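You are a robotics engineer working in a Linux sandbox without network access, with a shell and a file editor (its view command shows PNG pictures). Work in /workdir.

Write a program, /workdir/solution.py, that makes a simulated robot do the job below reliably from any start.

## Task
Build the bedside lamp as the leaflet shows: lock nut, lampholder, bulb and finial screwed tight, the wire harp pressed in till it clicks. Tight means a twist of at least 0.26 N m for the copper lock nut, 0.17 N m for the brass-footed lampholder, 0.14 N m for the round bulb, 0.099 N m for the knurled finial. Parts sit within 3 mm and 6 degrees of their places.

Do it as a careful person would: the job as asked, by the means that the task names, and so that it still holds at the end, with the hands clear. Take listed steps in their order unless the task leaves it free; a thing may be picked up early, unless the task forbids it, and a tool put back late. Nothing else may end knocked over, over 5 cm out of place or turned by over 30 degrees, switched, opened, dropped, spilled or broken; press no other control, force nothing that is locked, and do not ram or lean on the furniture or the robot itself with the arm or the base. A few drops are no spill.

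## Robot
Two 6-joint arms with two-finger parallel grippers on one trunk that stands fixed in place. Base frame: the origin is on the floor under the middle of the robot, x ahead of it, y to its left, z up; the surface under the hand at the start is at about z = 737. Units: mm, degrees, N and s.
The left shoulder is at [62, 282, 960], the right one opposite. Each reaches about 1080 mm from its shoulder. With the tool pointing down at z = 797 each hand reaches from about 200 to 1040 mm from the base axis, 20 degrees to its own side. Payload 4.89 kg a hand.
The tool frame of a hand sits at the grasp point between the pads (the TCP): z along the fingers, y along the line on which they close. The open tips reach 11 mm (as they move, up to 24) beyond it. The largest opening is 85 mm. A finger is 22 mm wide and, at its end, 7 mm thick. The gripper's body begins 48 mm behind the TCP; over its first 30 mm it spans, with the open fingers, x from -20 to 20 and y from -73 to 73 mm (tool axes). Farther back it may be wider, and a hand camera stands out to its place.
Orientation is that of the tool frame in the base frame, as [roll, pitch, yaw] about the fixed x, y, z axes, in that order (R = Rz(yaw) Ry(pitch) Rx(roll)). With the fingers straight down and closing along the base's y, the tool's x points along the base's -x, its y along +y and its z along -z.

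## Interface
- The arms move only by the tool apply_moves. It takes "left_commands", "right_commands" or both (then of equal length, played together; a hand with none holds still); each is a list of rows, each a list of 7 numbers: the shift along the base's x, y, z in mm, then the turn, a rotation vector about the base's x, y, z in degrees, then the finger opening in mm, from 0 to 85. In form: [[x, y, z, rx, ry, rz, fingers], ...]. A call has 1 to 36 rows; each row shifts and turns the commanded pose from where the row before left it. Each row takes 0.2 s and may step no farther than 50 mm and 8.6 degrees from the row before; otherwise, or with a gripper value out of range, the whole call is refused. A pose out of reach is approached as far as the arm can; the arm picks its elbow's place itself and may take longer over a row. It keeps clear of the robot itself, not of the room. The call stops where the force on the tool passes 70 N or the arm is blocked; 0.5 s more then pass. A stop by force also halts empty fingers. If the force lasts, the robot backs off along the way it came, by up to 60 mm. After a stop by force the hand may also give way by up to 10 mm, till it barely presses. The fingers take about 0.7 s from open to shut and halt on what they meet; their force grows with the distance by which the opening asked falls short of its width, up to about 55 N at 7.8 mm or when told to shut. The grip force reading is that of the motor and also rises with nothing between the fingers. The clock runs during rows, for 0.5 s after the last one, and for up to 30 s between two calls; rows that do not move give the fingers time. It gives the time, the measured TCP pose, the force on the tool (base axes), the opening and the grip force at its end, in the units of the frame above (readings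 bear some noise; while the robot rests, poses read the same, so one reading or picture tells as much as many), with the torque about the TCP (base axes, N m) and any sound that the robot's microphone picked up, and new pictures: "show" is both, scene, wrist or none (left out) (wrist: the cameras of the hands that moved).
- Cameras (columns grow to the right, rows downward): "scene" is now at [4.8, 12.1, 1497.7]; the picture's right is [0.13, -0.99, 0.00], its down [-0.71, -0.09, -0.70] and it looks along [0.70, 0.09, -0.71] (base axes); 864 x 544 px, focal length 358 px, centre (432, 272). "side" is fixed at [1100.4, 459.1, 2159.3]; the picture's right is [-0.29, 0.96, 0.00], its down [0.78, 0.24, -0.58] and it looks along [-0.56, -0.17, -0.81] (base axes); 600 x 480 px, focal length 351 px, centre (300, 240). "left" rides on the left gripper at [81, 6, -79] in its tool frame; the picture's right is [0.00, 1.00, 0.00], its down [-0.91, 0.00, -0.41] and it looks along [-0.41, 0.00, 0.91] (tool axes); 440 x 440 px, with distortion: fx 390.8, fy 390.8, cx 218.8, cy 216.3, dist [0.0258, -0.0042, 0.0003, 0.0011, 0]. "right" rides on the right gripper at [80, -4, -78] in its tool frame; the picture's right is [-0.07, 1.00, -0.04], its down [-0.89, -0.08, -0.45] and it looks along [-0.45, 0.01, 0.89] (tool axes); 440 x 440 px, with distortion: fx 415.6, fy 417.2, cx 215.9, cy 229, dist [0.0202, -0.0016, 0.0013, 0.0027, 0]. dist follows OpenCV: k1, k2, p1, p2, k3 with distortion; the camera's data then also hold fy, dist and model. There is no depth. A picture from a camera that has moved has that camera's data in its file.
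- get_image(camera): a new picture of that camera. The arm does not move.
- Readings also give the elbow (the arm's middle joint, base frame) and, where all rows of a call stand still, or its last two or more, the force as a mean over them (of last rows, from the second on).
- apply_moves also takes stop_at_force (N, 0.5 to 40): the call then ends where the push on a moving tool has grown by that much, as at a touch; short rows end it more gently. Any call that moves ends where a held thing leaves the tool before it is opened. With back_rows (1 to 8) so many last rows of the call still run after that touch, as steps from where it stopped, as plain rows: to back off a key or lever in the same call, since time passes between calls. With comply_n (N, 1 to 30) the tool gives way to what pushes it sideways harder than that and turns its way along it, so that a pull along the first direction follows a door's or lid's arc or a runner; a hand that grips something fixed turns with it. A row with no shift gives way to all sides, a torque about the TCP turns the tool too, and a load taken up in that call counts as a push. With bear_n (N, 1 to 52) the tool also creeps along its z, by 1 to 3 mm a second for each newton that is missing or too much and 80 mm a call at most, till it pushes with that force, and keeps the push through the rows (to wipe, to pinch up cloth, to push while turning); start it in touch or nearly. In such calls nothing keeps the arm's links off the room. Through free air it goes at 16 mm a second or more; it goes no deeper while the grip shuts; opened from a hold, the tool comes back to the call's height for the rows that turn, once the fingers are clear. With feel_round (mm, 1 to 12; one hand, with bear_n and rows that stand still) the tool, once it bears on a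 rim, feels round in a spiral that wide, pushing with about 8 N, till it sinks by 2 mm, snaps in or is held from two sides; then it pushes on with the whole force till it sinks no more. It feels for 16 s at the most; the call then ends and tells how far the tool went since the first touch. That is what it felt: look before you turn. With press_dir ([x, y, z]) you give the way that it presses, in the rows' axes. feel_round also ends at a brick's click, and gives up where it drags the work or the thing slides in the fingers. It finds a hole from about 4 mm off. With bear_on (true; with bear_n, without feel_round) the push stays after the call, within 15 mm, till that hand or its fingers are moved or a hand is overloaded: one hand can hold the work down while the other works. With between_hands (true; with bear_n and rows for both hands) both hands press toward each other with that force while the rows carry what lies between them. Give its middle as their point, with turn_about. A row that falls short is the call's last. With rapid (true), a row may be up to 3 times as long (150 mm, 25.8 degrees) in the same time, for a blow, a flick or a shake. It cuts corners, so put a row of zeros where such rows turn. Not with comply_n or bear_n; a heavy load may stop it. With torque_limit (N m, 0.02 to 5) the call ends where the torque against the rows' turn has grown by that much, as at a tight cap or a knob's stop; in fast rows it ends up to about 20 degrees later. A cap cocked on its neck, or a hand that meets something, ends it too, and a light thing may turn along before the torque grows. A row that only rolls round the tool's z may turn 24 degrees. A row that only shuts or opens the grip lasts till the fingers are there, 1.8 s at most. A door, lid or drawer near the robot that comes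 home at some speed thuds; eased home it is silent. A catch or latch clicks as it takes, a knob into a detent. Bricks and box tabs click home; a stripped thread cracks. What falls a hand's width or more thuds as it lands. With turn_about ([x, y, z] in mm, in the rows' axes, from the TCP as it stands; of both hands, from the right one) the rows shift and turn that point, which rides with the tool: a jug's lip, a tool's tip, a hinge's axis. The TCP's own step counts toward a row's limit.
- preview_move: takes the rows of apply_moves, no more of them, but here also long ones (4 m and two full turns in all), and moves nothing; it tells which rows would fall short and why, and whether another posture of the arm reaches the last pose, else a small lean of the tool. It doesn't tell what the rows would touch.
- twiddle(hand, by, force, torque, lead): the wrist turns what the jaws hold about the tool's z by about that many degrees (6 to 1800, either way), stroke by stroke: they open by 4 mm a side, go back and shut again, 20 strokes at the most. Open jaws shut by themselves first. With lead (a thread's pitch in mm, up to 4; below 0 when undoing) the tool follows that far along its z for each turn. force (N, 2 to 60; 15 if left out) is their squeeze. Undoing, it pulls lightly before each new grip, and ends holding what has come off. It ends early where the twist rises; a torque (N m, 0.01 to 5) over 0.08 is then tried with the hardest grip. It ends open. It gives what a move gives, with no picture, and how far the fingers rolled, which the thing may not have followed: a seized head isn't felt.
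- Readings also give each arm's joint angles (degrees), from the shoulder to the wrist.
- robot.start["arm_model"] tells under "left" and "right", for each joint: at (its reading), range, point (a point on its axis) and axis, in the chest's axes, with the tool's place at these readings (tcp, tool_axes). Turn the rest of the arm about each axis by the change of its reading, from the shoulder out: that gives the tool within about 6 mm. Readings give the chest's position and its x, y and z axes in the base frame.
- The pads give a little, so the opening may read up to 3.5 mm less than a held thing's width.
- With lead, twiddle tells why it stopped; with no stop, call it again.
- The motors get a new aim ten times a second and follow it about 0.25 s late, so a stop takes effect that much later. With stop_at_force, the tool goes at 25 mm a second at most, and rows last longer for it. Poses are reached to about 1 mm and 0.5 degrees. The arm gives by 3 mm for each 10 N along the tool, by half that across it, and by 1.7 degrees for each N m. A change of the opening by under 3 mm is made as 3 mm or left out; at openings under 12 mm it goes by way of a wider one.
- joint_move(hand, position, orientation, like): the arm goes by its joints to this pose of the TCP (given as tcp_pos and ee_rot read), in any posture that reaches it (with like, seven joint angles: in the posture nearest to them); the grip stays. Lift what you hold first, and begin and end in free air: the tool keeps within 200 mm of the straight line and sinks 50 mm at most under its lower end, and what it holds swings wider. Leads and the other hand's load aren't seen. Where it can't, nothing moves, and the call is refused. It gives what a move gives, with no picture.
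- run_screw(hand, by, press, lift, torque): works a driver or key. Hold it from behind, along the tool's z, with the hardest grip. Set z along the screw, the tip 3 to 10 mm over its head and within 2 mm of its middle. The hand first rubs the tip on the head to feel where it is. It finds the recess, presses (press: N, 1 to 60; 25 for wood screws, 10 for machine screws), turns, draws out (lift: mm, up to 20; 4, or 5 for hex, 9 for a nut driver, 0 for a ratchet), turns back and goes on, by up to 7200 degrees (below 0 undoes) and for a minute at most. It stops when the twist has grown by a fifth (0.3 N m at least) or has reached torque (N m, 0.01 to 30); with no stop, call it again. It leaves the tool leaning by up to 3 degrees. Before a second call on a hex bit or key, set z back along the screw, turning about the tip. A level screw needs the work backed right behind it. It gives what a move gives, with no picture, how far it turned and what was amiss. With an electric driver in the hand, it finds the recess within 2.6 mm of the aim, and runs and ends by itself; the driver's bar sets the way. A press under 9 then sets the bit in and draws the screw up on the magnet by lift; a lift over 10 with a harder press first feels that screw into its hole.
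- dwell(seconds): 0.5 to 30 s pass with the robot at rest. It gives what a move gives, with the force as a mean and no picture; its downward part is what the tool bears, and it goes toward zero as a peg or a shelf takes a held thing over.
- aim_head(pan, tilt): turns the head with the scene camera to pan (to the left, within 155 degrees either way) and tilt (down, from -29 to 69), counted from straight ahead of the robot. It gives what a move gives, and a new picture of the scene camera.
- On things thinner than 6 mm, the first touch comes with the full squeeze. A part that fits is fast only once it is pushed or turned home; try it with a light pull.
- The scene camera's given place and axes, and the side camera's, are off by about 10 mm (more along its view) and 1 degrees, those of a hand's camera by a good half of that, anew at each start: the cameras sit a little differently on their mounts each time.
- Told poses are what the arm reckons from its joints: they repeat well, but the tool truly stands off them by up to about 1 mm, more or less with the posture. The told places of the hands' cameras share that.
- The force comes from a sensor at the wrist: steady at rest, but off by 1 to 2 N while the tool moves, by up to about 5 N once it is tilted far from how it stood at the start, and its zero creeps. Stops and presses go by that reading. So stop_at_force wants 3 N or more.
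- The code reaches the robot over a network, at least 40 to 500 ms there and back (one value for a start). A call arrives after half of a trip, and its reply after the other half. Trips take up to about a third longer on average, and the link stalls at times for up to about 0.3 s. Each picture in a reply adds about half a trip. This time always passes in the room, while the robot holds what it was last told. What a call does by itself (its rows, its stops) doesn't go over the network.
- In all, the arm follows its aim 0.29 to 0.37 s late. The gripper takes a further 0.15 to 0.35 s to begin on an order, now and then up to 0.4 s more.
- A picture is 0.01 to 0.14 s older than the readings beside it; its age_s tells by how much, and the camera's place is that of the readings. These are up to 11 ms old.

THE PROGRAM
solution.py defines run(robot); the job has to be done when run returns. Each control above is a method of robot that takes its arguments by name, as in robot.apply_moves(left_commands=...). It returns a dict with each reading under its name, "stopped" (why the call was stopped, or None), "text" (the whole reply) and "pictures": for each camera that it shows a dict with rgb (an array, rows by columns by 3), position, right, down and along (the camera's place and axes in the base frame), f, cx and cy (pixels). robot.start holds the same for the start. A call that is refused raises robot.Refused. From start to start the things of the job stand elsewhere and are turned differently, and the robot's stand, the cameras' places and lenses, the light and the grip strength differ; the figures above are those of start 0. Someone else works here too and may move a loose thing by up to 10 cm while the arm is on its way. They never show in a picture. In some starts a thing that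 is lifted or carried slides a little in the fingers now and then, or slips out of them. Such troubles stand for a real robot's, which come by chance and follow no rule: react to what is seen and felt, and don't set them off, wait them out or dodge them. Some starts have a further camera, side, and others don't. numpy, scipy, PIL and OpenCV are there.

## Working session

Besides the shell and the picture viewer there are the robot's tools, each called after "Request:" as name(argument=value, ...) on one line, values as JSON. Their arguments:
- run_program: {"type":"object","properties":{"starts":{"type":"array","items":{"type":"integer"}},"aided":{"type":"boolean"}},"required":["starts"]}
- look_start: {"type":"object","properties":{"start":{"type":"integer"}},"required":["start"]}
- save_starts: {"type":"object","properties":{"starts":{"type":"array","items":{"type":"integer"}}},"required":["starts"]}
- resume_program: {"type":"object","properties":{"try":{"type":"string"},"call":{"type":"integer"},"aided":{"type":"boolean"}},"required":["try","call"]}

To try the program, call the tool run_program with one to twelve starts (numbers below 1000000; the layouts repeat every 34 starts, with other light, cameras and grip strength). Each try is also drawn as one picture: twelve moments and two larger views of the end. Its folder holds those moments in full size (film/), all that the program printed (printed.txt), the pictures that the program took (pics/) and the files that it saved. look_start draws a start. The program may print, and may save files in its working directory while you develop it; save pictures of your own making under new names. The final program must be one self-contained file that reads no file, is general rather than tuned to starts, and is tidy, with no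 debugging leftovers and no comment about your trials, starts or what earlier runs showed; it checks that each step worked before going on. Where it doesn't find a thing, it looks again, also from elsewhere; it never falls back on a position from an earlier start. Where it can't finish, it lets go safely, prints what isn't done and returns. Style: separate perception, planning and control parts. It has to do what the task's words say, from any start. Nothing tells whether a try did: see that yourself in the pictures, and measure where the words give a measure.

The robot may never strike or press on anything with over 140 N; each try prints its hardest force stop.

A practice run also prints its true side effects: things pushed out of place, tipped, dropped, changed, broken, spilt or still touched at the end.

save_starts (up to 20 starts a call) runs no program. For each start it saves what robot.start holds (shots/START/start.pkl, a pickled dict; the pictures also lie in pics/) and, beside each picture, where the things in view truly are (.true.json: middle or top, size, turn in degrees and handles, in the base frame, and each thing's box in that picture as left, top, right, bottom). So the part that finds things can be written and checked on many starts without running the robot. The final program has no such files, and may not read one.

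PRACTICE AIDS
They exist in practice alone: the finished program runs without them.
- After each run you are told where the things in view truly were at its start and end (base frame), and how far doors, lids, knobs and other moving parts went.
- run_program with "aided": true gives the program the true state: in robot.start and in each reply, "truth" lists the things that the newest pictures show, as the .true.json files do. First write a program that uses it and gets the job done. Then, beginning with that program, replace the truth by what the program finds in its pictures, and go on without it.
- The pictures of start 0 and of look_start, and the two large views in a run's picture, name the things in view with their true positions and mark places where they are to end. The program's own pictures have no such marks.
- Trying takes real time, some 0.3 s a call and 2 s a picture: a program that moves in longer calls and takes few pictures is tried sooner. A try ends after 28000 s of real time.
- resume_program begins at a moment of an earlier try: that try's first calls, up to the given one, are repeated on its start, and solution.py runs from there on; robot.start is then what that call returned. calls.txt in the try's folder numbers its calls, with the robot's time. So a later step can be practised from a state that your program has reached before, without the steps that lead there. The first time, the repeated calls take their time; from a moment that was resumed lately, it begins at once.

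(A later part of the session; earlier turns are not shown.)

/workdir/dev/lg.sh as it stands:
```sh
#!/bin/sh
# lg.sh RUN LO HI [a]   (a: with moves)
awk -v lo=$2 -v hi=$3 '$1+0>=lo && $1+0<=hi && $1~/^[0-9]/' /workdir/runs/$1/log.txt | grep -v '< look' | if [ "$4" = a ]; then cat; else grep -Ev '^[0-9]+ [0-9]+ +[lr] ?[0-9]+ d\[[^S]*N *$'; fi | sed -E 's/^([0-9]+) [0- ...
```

```bash
cd /workdir && ls runs | tail -30 && W=170 dev/lg.sh 023_start46 560 590 a | cut -c1-220 | tail -60
```

```text
016_start14
016_start15
016_start16
016_start5
016_start6
016_start7
016_start8
016_start9
017_start40
017_start41
018_start40
018_start41
019_start41
020_start40
020_start41
020_start43
021_start43
022_start43
023_start44
023_start45
023_start46
023_start47
023_start48
023_start49
023_start50
023_start51
023_start52
023_start53
023_start54
023_start55
560 r19 d[431.1 438.3 -174 16.1 -35.2 49.3] g28.2 -> [910.8 -21.5 916.1] F[-1.6 2.5 -1.4] Tz-0.27 w27.9 0.1N 
561 < track harp backing 0.70 hue 0.68 moved[0.6 -0 -0] turned[-0 -0 -0.4]
561 < sight_resting harp mid[916.2 -15.6 806.5] tilt1.0 dir-86 ERR[1.2 0.4 1.5] Ttilt1 Tyaw-86.0
562 r 2 d[0.5 0 0 0 0 -0.4] g28.2 -> [910.9 -21.7 916.1] F[-1.7 2.6 -1.3] Tz-0.28 w27.9 0.0N 
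563 r15 d[0 0 -45 0 0 0] g28.2 stop4 -> [910.9 -21.4 871.2] F[-1.5 2.2 -1.6] Tz-0.25 w27.9 0.0N 
564 r 1 d[0 0 0 0 0 0] g0.0 -> [910.5 -21.6 872.5] F[-1.5 2.4 0.1] Tz-0.11 w16.7 57.2N 
565 r 7 d[0 0 45 0 0 0] g0.0 -> [911.5 -21.6 916] F[-0.5 2.6 -2.5] Tz-0.23 w16.7 58.4N 
565 > put_on 
566 r26 d[-259 49.1 233.9 0.1 -0.6 -73.7] g0.0 -> [651.9 27.5 1150.6] F[-0.7 1.4 -0.6] Tz-0.12 w16.7 57.6N 
568 r 6 d[35.2 76.2 0 0 0 0] g0.0 -> [687.4 103.8 1150.2] F[-1.6 1 0.2] Tz-0.03 w16.7 57.4N 
569 < track harp backing 0.73 hue 0.56 moved[1.7 0.2 2] turned[0.2 0.7 0.4]
569 < sight_load harp mid[694.7 100.8 1083.3] tilt0.6 dir-160 ERR[0.7 0.8 1.3] Ttilt0 Tyaw-161.0
569 < track foot backing 0.61 hue 0.88 moved[0.4 0.6 0.5] turned[0 0 -0.8]
569 < locate_lamp 0.61 moved[0.2 0.6 0.8] foot mid[700.7 52.2 867.9] tilt0.0 dir86 ERR[-0.3 1.2 40.9] Ttilt0 Tyaw95.0
570 r14 d[6.5 -57.2 1.6 0 -0.6 65.9] g0.0 -> [694.4 46.1 1152.2] F[-0.4 2.4 -2.3] Tz-0.20 w16.7 57.5N 
571 r25 d[0 0 -107.6 0 0 0] g0.0 stop4 -> [693.7 46.2 1044.1] F[-0.9 2.5 -2] Tz-0.24 w16.7 57.5N 
572 < track harp backing 0.76 hue 0.57 moved[0 -0.3 -0.3] turned[0.2 -0.5 0.1]
572 < sight_load harp mid[700.7 51.9 977.4] tilt0.5 dir-94 ERR[0.7 0.9 1.4] Ttilt0 Tyaw-95.0
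572 < track foot backing 0.47 hue 0.76 moved[0.3 -0.2 -0.2] turned[0 0 -2.3]
572 < locate_lamp 0.50 moved[0.3 -0.2 -0.2] foot mid[700.9 52 867.7] tilt0.0 dir41 ERR[-0.1 1 40.7] Ttilt0 Tyaw95.0
572 > enter [700.9 52 904.8] ax[0 0 57.3] yaw-139.4
573 r13 d[-1.8 6.3 -5.7 -0.1 0.4 -44.8] g0.0 -> [692.4 52.8 1038.8] F[-1.9 1.7 -0.4] Tz-0.17 w16.7 58.1N 
574 r 9 d[0 0 -8 0 0 0] g0.0 stop4 -> [692.6 52.8 1030.6] F[-0.9 1.8 -0.6] Tz-0.19 w16.7 57.3N 
574 < enter at [0 -0.2 -4.6]
574 > press_till_click 
575 r 3 d[0 0 0 0 0 0] g0.0 -> [692.6 52.8 1030.7] F[-0.9 1.7 -0.6] Tz-0.17 w16.7 57.5N 
576 r 3 d[0.4 0 -1.3 0 0 0] g0.0 -> [692.9 52.9 1029.7] F[-1 2 -0.8] Tz-0.19 w16.7 57.5N 
577 r 3 d[0.4 0 -1.3 0 0 0] g0.0 -> [692.7 52.6 1027.9] F[-1.6 2.1 -0.9] Tz-0.19 w16.7 58.4N 
578 r 3 d[0.4 0 -1.3 0 0 0] g0.0 -> [693.9 52.9 1026.7] F[-1.6 1.4 -1.3] Tz-0.14 w16.7 57.7N 
579 r 3 d[0.4 0 -1.3 0 0 0] g0.0 -> [693.5 52.9 1025.7] F[-1.3 1.8 -1.2] Tz-0.18 w16.7 57.3N 
580 r 3 d[0.4 0 -1.3 0 0 0] g0.0 -> [694 52.7 1024.8] F[-1.8 1.4 1.6] Tz-0.16 w16.7 57.7N 
581 r 3 d[0.4 0 -1.3 0 0 0] g0.0 -> [694 52.6 1024] F[-2.9 1.1 1.8] Tz-0.20 w16.7 57.5N heard: snap
582 r 3 d[-0.7 -0.1 0.8 0 0 0] g0.0 -> [693.9 52.5 1024] F[-1.9 1.7 -0.5] Tz-0.19 w16.7 58.5N 
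582 < press_till_click True
583 r 1 d[0 0 0 0 0 0] g28.3 -> [693.9 52.5 1024] F[-1.5 2 -0.5] Tz-0.18 w28.5 0.0N 
584 r 7 d[0 0 45 0 0 0] g28.3 -> [693.8 52.4 1068.8] F[-1.1 2 -0.7] Tz-0.22 w28.5 0.1N 
585 < find_on_lamp 0.68 over seat 0.4 harp mid[701.3 51.8 957.1] tilt0.2 dir40 ERR[0.3 0.8 1.1] Ttilt0 Tyaw-140.0
585 > build =========== shade
585 < plan_part left shade tool [845.7 369.4 840.8] ax[0 0 -57.3] yaw143.4 lean0 cost5 held[25.3 0 103.1] goal None
585 > take left shade tool [845.7 369.4 840.8] ax[0 0 -57.3] yaw143.4 lean0 cost5 held[25.3 0 103.1]
586 r17 d[-214.2 -512.6 21.8 1.4 40.8 3.7] g28.3 -> [479.6 -459.9 1090.6] F[0.3 0.5 0.2] Tz0.01 w28.5 0.0N 
587 l 1 d[0 0 0 0 0 0] g14.7 -> [480 460 1090] F[0.7 -0.4 0.3] Tz0.00 w14.3 0.1N 
588 l14 d[365.7 -90.6 -204.2 0 0 -36.6] g14.7 -> [846.1 369.2 885.4] F[-0.5 0.4 0.3] Tz0.00 w14.3 0.0N 
589 < track shade backing 0.80 hue 0.62 moved[0.4 -0.2 0.4] turned[0 0 -0.5]
589 < sight_resting shade mid[825.6 384.3 783.1] tilt0.0 dir83 ERR[-0.4 0.3 0.1] Ttilt0 Tyaw83.0
590 l 2 d[0.1 -0.3 0 0 0 -0.5] g14.7 -> [846 369.2 885.5] F[-0.3 0 0.7] Tz-0.01 w14.3 0.0N 
```

```bash
cd /workdir && wc -l src/* && cat src/00_head.py src/10_models.py
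```

```text
   134 src/00_head.py
   371 src/10_models.py
   786 src/20_perception.py
   552 src/30_planning.py
   286 src/40_control.py
   478 src/50_job.py
  2607 total
"""Builds the bedside lamp with a two-armed robot.

Sections: geometry, models (parts, hand, arm), perception, planning, control and the job.
Units are mm, degrees, N and N m; poses are in the robot's base frame unless said otherwise.
"""
import copy
import heapq
import itertools
from collections import Counter
from dataclasses import dataclass, field, replace
from functools import cached_property, lru_cache, partial

import cv2
import numpy as np
from scipy.ndimage import median_filter
from scipy.optimize import least_squares
from scipy.spatial.distance import cdist
from scipy.spatial.transform import Rotation

# ======================================================================================
# Geometry
# ======================================================================================

X, Y, Z = np.eye(3)


def first(pair):
    return pair[0]


def unit(v):
    v = np.asarray(v, float)
    return v / (np.linalg.norm(v, axis=-1, keepdims=True) + 1e-12)


def length(v):
    return np.linalg.norm(v, axis=-1)


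def level(v):
    """The part of a vector that lies in the table's plane."""
    return v * [1, 1, 0]


def turn(vector):
    """Rotation matrix of a rotation vector given in degrees."""
    return cv2.Rodrigues(np.radians(np.asarray(vector, float)))[0]


def turn_vector(matrix):
    return Rotation.from_matrix(matrix).as_rotvec(degrees=True)


def angle_between(a, b):
    return np.degrees(np.arctan2(length(np.cross(a, b)), np.dot(a, b)))


def swing(a, b):
    """The smallest rotation that takes direction a to direction b."""
    axis = np.cross(a, b)
    if length(axis) < 1e-9:
        axis = np.cross(a, X if abs(unit(a)[0]) < 0.9 else Y)
    return turn(unit(axis) * angle_between(a, b))


def heading(yaw):
    return np.array([np.cos(np.radians(yaw)), np.sin(np.radians(yaw)), 0.0])


def bearing(v):
    return np.degrees(np.arctan2(v[1], v[0]))


def wrap(angle, period=360):
    return (angle + period / 2) % period - period / 2


class Pose:
    """A place p and an orientation R."""

    def __init__(self, p=(0, 0, 0), R=None):
        self.p = np.array(p, float)
        self.R = np.eye(3) if R is None else R

    def __matmul__(self, other):
        return Pose(self.p + self.R @ other.p, self.R @ other.R)

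    def __call__(self, points):
        return np.asarray(points) @ self.R.T + self.p

    @property
    def inverse(self):
        return Pose(-self.p @ self.R, self.R.T)

    @property
    def axis(self):
        return self.R[:, 2]

    def shifted(self, shift):
        return Pose(self.p + shift, self.R)

    def turned(self, rotation, about):
        return Pose(about + rotation @ (self.p - about), rotation @ self.R)


def tool_axes(yaw, tilt=0.0):
    """A hand that closes level; tilt > 0 leans it with its camera below, < 0 with it above."""
    return turn(Z * yaw) @ turn(-Y * tilt) @ np.diag([-1.0, 1.0, -1.0])


def tool_yaw(pose):
    return bearing(pose.R[:, 1]) - 90


class Leg:
    """A straight move of the tool that turns about the vertical by `spin` on the way."""

    def __init__(self, start, end, spin=None):
        self.start, self.end = start, end
        self.spin = wrap(tool_yaw(end) - tool_yaw(start)) if spin is None else spin
        self.lean = turn_vector(turn(-Z * self.spin) @ end.R @ start.R.T)

    def at(self, share):
        R = turn(Z * self.spin * share) @ turn(self.lean * share) @ self.start.R
        return Pose(self.start.p + share * (self.end.p - self.start.p), R)

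    def steps(self, shift, angle):
        """How many steps of at most this shift and angle the move takes."""
        return max(length(self.end.p - self.start.p) / shift, length(self.lean + Z * self.spin) / angle)

    @cached_property
    def plumb(self):
        """Whether it only goes up or down."""
        return length((self.end.p - self.start.p)[:2]) < 4 and length(self.lean + Z * self.spin) < 2.5


# ======================================================================================
# Models: the parts
# ======================================================================================

GRAIN = 2.5  # spacing of the sample points on a shape

# How each material looks beside the grey mat: log(red / green), log(blue / green), log(brightness).
MATERIALS = {
    'brass': (0.18, -0.56, -0.2), 'maple': (0.12, -0.28, 0.05), 'walnut': (0.24, -0.18, -0.62),
    'copper': (0.42, -0.31, -0.25), 'teal': (-0.52, 0.08, -0.45), 'linen': (0.04, -0.1, 0.0),
    'beech': (0.2, -0.28, -0.05), 'white': (0.0, 0.01, 0.45), 'steel': (0.0, -0.01, 0.15),
    'black': (-0.01, 0.04, -0.95),
}
MATERIAL_NAMES = [*MATERIALS, 'hole']


def _shares(size):
    count = max(1, int(np.ceil(size / GRAIN)))
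    return (np.arange(count) + 0.5) / count


def lathe(profile, material, pose=Pose(), sides=32, stretch=(1, 1, 1), rounded=False):
    """Edge and surface samples of a turned solid.

    The profile is a closed loop of (radius, height[, material from here on]) that runs out
    along the bottom, up the outside and back along the top; the closing piece is the bore.
    A line shows where a material is named, and at corners that aren't rounded. An edge sample holds its
    place, its span, the normals of its two faces and whether it is a line; a surface sample its place,
    area vector and material.
    """
    ring = np.array([heading((k + 0.5) * 360 / sides) for k in range(sides)])
    grid = pose(np.array([(ring * v[0] + Z * v[1]) * stretch for v in profile]))
    above = np.roll(grid, -1, 0)
    beside, opposite = np.roll(grid, -1, 1), np.roll(above, -1, 1)
    areas = np.cross(opposite - grid, above - beside) / 2
    normals = unit(areas)
    paints = list(itertools.accumulate(profile, lambda last, v: v[2] if len(v) > 2 else last, initial=material))[1:]
    paints[-1] = 'hole'
    edges, skin = [], []
    bore = len(profile) - 1
    for i in range(len(profile)):
        rim = (beside[i], normals[min(i, bore - 1)], normals[max(i - 1, 0)], len(profile[i]) > 2 or i in (0, bore))
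        rib = (above[i], normals[i], np.roll(normals[i], 1, 0), False)
        for end, first, second, seam in (rim, rib) if i < bore else (rim,):
            span = end - grid[i]
            sharp = (seam | ((first * second).sum(1) < 0.72)) & (i == 0 or not rounded)
            shares = _shares(length(span).max())
            edges += [np.c_[grid[i] + s * span, span / len(shares), first, second, sharp] for s in shares if span.any()]
        across = max(length(beside[i] - grid[i]).max(), length(opposite[i] - above[i]).max())
        cells = list(itertools.product(_shares(length(above[i] - grid[i]).max()), _shares(across)))
        for a, b in cells if across else ():
            points = (1 - a) * ((1 - b) * grid[i] + b * beside[i]) + a * ((1 - b) * above[i] + b * opposite[i])
            skin.append(np.c_[points, areas[i] / len(cells), np.full(sides, MATERIAL_NAMES.index(paints[i]))])
    return np.vstack(edges), np.vstack(skin)


def tube(bore, radius, low, high, material, pose=Pose(), **options):
    return lathe([(bore, low), (radius, low), (radius, high), (bore, high)], material, pose, **options)


def box(low, high, material):
    half = (np.array(high) - low) / 2
    middle = Pose((half + low) * [1, 1, 0])
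    return tube(0, 2 ** 0.5, low[2], high[2], material, middle, sides=4, stretch=(half[0], half[1], 1))


def wire(points, radius, material):
    points = np.array(points, float)
    pieces = []
        edges, skin = tube(0, radius, 0, length(b - a), material, Pose(a, swing(Z, b - a)), sides=10)
        pieces.append((edges[abs(unit(edges[:, 3:6]) @ unit(b - a)) > 0.9], skin))
    return pieces


def arc(radius, centre, low, high, count=10):
    """Profile points of a sphere between two heights."""
    angles = np.linspace(*np.arcsin((np.array([low, high]) - centre) / radius), count)
    return [(round(radius * np.cos(a), 3), centre + radius * np.sin(a)) for a in angles]


class Shape:
    """Solids joined into one body, at the kit's nominal size."""

    def __init__(self, *solids):
        self.edges = np.vstack([edges for edges, _ in solids])
        self.skin = skin = np.vstack([skin for _, skin in solids])
        self.points = skin[:, :3]
        outside = length(skin[:, 3:6]) * (skin[:, 6] < len(MATERIALS))
        self.spots = skin[np.sort(np.random.default_rng(0).choice(len(skin), 400, p=outside / outside.sum()))]
        self.middle = (self.edges[:, :3].min(0) + self.edges[:, :3].max(0)) / 2
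        self.height = self.edges[:, 2].max()
        self.reach = length(self.points - self.middle).max()

    def solid(self, pose=Pose()):
        """The shape as one solid of a larger body."""
        edges, skin = self.edges.copy(), self.skin.copy()
        for table, width in ((edges, 12), (skin, 6)):
            table[:, :width] = (table[:, :width].reshape(-1, 3) @ pose.R.T).reshape(-1, width)
            table[:, :3] += pose.p
        return edges, skin


BORE = 5.45
FOOT_RADIUS, FOOT_HEIGHT, ROD_RADIUS, ROD_TOP = 62, 22, 4.9, 189.5
SOCKET_X, SOCKET_TOP = 36, 16
HARP_HUB, HARP_TOP = 124.5, 135
SHADE_HUB = 92
GLOBE_RADIUS, GLOBE_CENTRE = 22.6, 47.8

FOOT = Shape(lathe([(0, 0), (FOOT_RADIUS, 0), (FOOT_RADIUS, 11), (48, 18), (25, FOOT_HEIGHT),
                    (ROD_RADIUS, FOOT_HEIGHT, 'brass'), (ROD_RADIUS, ROD_TOP), (0, ROD_TOP)], 'walnut', sides=48))
CUP = Shape(lathe([(BORE, 0), (28, 0), (28, 7.6), (20, 10), (11, 12), (BORE, 12)], 'brass'))
BARREL = Shape(lathe([(BORE, 0), (19.2, 0), (24, 7.4), (24, 20.6), (19.2, 28), (BORE, 28)], 'maple'))
RING = Shape(lathe([(BORE, 0), (14.3, 0), (14.3, 7.2), (13.6, 8), (BORE, 8)], 'brass'))
BALL = Shape(lathe([(BORE, 0), *arc(26.1, 22, 0, 44), (BORE, 44)], 'teal'))
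CONE = Shape(lathe([(BORE, 0), (21, 0), (21, 8.7), (11.9, 26), (BORE, 26)], 'walnut'))
SLEEVE = Shape(tube(BORE, 10, 0, 14, 'black'))
NUT = Shape(tube(5.15, 11.4, 0, 10, 'copper'))
SADDLE = Shape(tube(BORE, 10.4, 0, 9, 'steel'), box((8, -6.3, 0), (42.2, 6.3, 2.8), 'steel'),
               box((-42.2, -6.3, 0), (-8, 6.3, 2.8), 'steel'),
               *(tube(2.55, 6.3, 2.8, SOCKET_TOP, 'steel', Pose(X * x), sides=20) for x in (-SOCKET_X, SOCKET_X)))
HOLDER = Shape(lathe([(5.1, 0), (12.5, 0), (15.5, 4), (15.5, 9, 'white'), (15.5, 42), (7.5, 42)], 'brass'))
BULB = Shape(lathe([(0, 0), (4.2, 0), (6.2, 2.3), (6.2, 15), (9.5, 24.5, 'white'),
                    *arc(GLOBE_RADIUS, GLOBE_CENTRE, 28.5, 70, 13), (0, 70.4)], 'steel'))
FINIAL = Shape(lathe([(3.1, 0), (9, 0), (9, 8.5), (3.8, 12.3), (6.8, 16.8), (6.8, 19.8), (0, 27.7)], 'brass',
                     sides=20, rounded=True))
HARP_BOW = ((SOCKET_X, 0), (35.7, 26), (42, 64), (34.9, 97.7), (29.2, 104.9), (9, 119.3))
HARP = Shape(tube(0, 9, 115.3, HARP_HUB, 'brass', sides=20), tube(0, 2.8, HARP_HUB, HARP_TOP, 'brass', sides=12),
             *(piece for side in (-1, 1) for piece in wire([(side * x, 0, z) for x, z in HARP_BOW], 1.9, 'brass')))
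BLOCK = Shape(box((-82, -18, 0), (82, 18, 31), 'beech'))
SHADE = Shape(lathe([(72, 0), (74, 0), (74, 5.5, 'linen'), (50, 89, 'teal'), (49.6, 96), (46.7, 96)], 'teal', sides=48),
              tube(3.65, 11, SHADE_HUB - 3, SHADE_HUB, 'brass', sides=20),
              *(piece for yaw in (0, 120, 240)
                for piece in wire([heading(yaw) * r + Z * (SHADE_HUB - 1) for r in (11, 48)], 1.9, 'brass')))
HARP_IN_BLOCK = (-30.5, 0, 4)
LEAFLET_LENGTH = 350

# The work place, measured from the block that is screwed to it: x away from the robot, y to its left.
MAT = np.array([(-283, -123), (95, 525)])
OWN_BENCH = np.array([(-305, -290), (260, 580)])


def neighbours_height(x, y):
    """How high the things of the neighbouring work places may stand: a rack, and leaflets that lean back."""
    left, right = np.clip(1.75 * (x + 70), 0, 310) * (y > 598), np.clip(1.75 * (x - 60), 0, 310) * (y < -265)
    return np.maximum(left + right, 135 * (((y > 582) & (x < -90)) | (y > 620) | (y < -480)))


@dataclass(eq=False)
class Hold:
    """A round stretch of a part on which the pads can bear: its width and the ends of its axis."""
    width: float
    ends: np.ndarray
    cost: float = 0


def waist(width, low, high, x=0, cost=0):
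    return Hold(width, np.array([(x, 0, low), (x, 0, high)]), cost)


@dataclass(eq=False)
class Kind:
    """A kind of part. Its own z is up on the finished lamp."""
    name: str
    shape: Shape
    holds: list = field(default_factory=lambda: [waist(0, 0, 0)])
    squeeze: float = 85  # by how much less than its width the fingers are asked to close
    rests: tuple = (0,)  # tilts in which it is laid out
    fallen: tuple = ()  # further tilts in which it may come to rest
    period: int = 0  # turn about z after which it looks the same; 0 if round
    reversible: bool = False  # the same either way up
    rolls: tuple = ()  # if it is a sphere: the tilts worth trying
    perches: bool = False  # sits so loosely on its thread that it is started before it is let go
    most_lean: float = 100  # of the hand that sets it on the lamp
    contrast: float = 1  # how well its edges stand out from the mat


KINDS = {kind.name: kind for kind in (
    Kind('foot', FOOT, [waist(10, 172, 189)]),
    Kind('block', BLOCK, period=180),
    Kind('cup', CUP, [waist(54, 0, 7.6)], fallen=(90, 162, 180)),
    Kind('barrel', BARREL, [waist(46, 7.4, 20.6)], fallen=(90,), reversible=True),
    Kind('ring', RING, [waist(28.5, 0, 8)], fallen=(90,), reversible=True),
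    Kind('ball', BALL, [waist(50, 18, 26)], fallen=(45, 90), reversible=True, rolls=(0, 30, 45, 60, 75, 90)),
    Kind('cone', CONE, [waist(40, 0, 8.7)], fallen=(90, 118, 180)),
    Kind('sleeve', SLEEVE, [waist(19, 0, 14)], fallen=(90,), reversible=True),
    Kind('saddle', SADDLE, [waist(20, 0, 9), *(waist(12.6, 0, SOCKET_TOP, x, 40) for x in (-SOCKET_X, SOCKET_X))],
         fallen=(90, 180), period=180, contrast=0.55),
    Kind('nut', NUT, [waist(23, 0, 10)], fallen=(90,), reversible=True),
    Kind('lampholder', HOLDER, [waist(31, 20, 40)], rests=(90,), fallen=(0, 180), perches=True, most_lean=3),
    Kind('bulb', BULB, [waist(45, GLOBE_CENTRE - 4, GLOBE_CENTRE + 4)], squeeze=5, rests=(70, 107),
         rolls=(52, 70, 88, 107)),
    Kind('harp', HARP, [waist(18, 115.3, HARP_HUB), waist(5.6, HARP_HUB, HARP_TOP, cost=25)], fallen=(86,), period=180),
    Kind('shade', SHADE, [Hold(4, np.outer((19, 35), heading(yaw)) + Z * (SHADE_HUB - 1)) for yaw in (0, 120, 240)],
         period=120, most_lean=12),
    Kind('finial', FINIAL, [waist(17.8, 0, 8.5)], squeeze=5, rests=(100,), fallen=(0,), perches=True, most_lean=3,
         contrast=0.8),
)}


@dataclass
class Thread:
    pitch: float
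    travel: float  # from where the part rests when it is set on, down to its seat
    tight: float  # the twist that the task asks for
    nudge: float = 1.5  # the step of the last turns
    lean: float = 1.5  # how far the hand's aim is lowered during them


@dataclass
class Step:
    """One panel of the leaflet. Heights are those of the part's underside over the table."""
    kind: Kind
    seat: float
    entry: float = ROD_TOP  # where it first meets what it goes on
    thread: Thread = None

    @property
    def landing(self):
        return self.seat + (self.thread.travel if self.thread else 0)


STEPS = [Step(KINDS[name], *rest) for name, *rest in (
    ('cup', 22), ('barrel', 34), ('ring', 62), ('ball', 70), ('ring', 114), ('cone', 122), ('sleeve', 148),
    ('saddle', 162),
    ('nut', 171, ROD_TOP, Thread(1.0, 7.2, 0.26, nudge=3.5, lean=6)),
    ('lampholder', 182.8, ROD_TOP, Thread(1.0, 4.4, 0.17)),
    ('bulb', 206.6, 225, Thread(2.8, 7.8, 0.14)),
    ('harp', 165.4, 162 + SOCKET_TOP),
    ('shade', 202.4, 213),
    ('finial', 293.4, 300.5, Thread(1.0, 6.5, 0.099)),
)]


class Thing:
    """A part of some kind, at a pose and a scale."""

    def __init__(self, kind, pose, scale):
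        self.kind, self.shape, self.pose, self.scale = kind, kind.shape, pose, scale
        self.middle = self.place(self.shape.middle)
        self.handle = self.place(kind.holds[0].ends.mean(0))
        self.reach = self.shape.reach * scale

    def place(self, points):
        return self.pose(np.asarray(points) * self.scale)

    @cached_property
    def points(self):
        return self.place(self.shape.points)

    @cached_property
    def footprint(self):
        return cv2.convexHull(self.points[:, :2].astype('f'))

    @property
    def tilt(self):
        return angle_between(self.pose.axis, Z)

    @property
    def lying(self):
        return abs(self.pose.axis[2]) < 0.95

    def at(self, pose):
        return Thing(self.kind, pose, self.scale)

    def resting(self, spot):
        """The thing with its middle over the spot and its lowest point at the spot's height."""
        low = self.place(self.shape.edges[:, :3])[:, 2].min()
        return self.at(self.pose.shifted(spot - np.r_[self.middle[:2], low]))

    def flipped(self):
        return self.at(self.pose.turned(turn(self.pose.R[:, 0] * 180), self.middle))


# ======================================================================================
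# Models: the robot
# ======================================================================================

SIDES = {'left': 1, 'right': -1}
WIDE_OPEN = 85
PAD_HALF, PAD_LENGTH, PAD_THICK = 11, 37, 7
ARM_BASE = np.array([60.0, 420.0, 960.0])  # of the left arm; the right one is its mirror image
UPPER_ARM, FOREARM, WRIST_SIDE, WRIST_LINK, HAND_LENGTH = 425, 392, 134, 100, 242
JOINT_RANGE = np.array([(-60, 80), (-40, 105), (14, 150), (20, 215), (22, 142), (-172, 172)])  # as far as used
HAND_SPHERES = np.array([(0, 0, -5, 45), (0, 0, -60, 72), (0, 0, -110, 62), (0, 0, -180, 52), (82, 0, -95, 34)])
HAND_CAMERA = np.array([80, 0, -77])
HAND_GAZE = np.array([-0.37, 0, 0.93])  # the middle of what the camera sees beside the fingers
LINK_RADIUS = 50


def fingertip(opening):
    """How far beyond the tool's centre point the fingers reach."""
    return -33 + np.sqrt(57 ** 2 - (opening / 2 - 6) ** 2)


def finger_boxes(opening):
    """Opposite corners of the pads, of their backs and of the last joints."""
    tip, half = fingertip(opening), opening / 2
    return [((-x, side * half, tip - far), (x, side * (half + thick), tip - near))
            for x, thick, near, far in ((PAD_HALF, PAD_THICK, 0, PAD_LENGTH), (PAD_HALF, 14, 7, 45), (19, 30, 40, 55))
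            for side in (-1, 1)]


def box_points(boxes, spacing):
    """Points on the faces of boxes."""
    points = []
    for corners in boxes:
        lines = [np.linspace(a, b, int(abs(b - a) / spacing) + 2) for a, b in zip(*corners)]
        grid = np.stack(np.meshgrid(*lines), -1).reshape(-1, 3)
        points.append(grid[((grid == corners[0]) | (grid == corners[1])).any(1)])
    return np.vstack(points)


HAND_POINTS = np.vstack([
    [38 * heading(yaw) - Z * back for yaw in range(0, 360, 12) for back in range(96, 225, 9)],  # the body
    box_points([((-20, -26, -62), (20, 26, -48)), ((-20, -38, -78), (20, 38, -62)),
                ((-31, -42, -100), (31, 42, -78)),  # the palm
                ((-58, -20, -120), (-30, 20, -81)), ((36, -12, -140), (80, 12, -108)),  # the plug and the bracket
                ((64, -21, -112), (88, 21, -74)), ((80, -21, -112), (101, 21, -80))], 9)])  # the camera


@lru_cache(maxsize=None)
def finger_points(opening):
    """Points on the fingers and on the outer links that drive them."""
    boxes, tip = finger_boxes(opening), fingertip(opening)
    crank = np.radians(33) - np.arcsin((opening / 2 - 6) / 57)
    knuckle = (37 + 32 * np.cos(crank), -82 + 32 * np.sin(crank))
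    links = np.vstack([np.linspace((opening / 2 + 31, tip - 47), knuckle, 8), np.linspace(knuckle, (42, -98), 5)])
    return np.vstack([box_points(boxes[:4], 4), box_points(boxes[4:], 7),
                      [(x, side * y, z) for y, z in links for side in (-1, 1) for x in (-14, -7, 0, 7, 14)]])


@dataclass
class Posture:
    joints: np.ndarray
    links: np.ndarray  # centres of the spheres that hold the forearm and the wrist
    tool: Pose

    @property
    def spheres(self):
        return np.vstack([np.c_[self.links, np.full(len(self.links), LINK_RADIUS)],
                          np.c_[self.tool(HAND_SPHERES[:, :3]), HAND_SPHERES[:, 3]]])


def shoulder(hand):
    return ARM_BASE * [1, SIDES[hand], 1]


def posture(hand, tool, slack=0):
    """The arm's elbow-up posture for a tool pose, or None if that is out of the joints' range."""
    mirror = np.array([1, SIDES[hand], 1])
    z, x = tool.axis * mirror, tool.R[:, 0] * mirror
    wrist = tool.p * mirror - HAND_LENGTH * z - ARM_BASE
    swivel = bearing(wrist) + np.degrees(np.arcsin(min(WRIST_SIDE / length(wrist[:2]), 1)))
    out, side = heading(swivel), heading(swivel + 90)
    pitch = np.arctan2(-z[2], z @ out)
    link = np.sin(pitch) * out + np.cos(pitch) * Z
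    ahead, up = (wrist - WRIST_LINK * link) @ out, wrist[2] - WRIST_LINK * link[2]
    bend = np.arccos(np.clip((ahead ** 2 + up ** 2 - UPPER_ARM ** 2 - FOREARM ** 2) / (2 * UPPER_ARM * FOREARM), -1, 1))
    lift = np.arctan2(ahead, up) - np.arctan2(FOREARM * np.sin(bend), UPPER_ARM + FOREARM * np.cos(bend))
    roll = np.arctan2(np.linalg.det([link, x, z]), -link @ x)
    joints = np.r_[-swivel, np.degrees([lift, bend, lift + bend + np.pi / 2 - pitch, np.arccos(-z @ side), roll])]
    if (joints < JOINT_RANGE[:, 0] - slack).any() or (joints > JOINT_RANGE[:, 1] + slack).any():
        return None
    elbow, end = UPPER_ARM * (np.sin(lift) * out + np.cos(lift) * Z), ahead * out + up * Z
    links = [end + (elbow - end) * share for share in (1, 0.8, 0.6, 0.4, 0.2, 0)]
    links += [end - side * WRIST_SIDE / 2, wrist - 115 * link, wrist - 50 * link, wrist - 15 * z]
    return Posture(joints, (np.array(links) + ARM_BASE) * mirror, tool)
```

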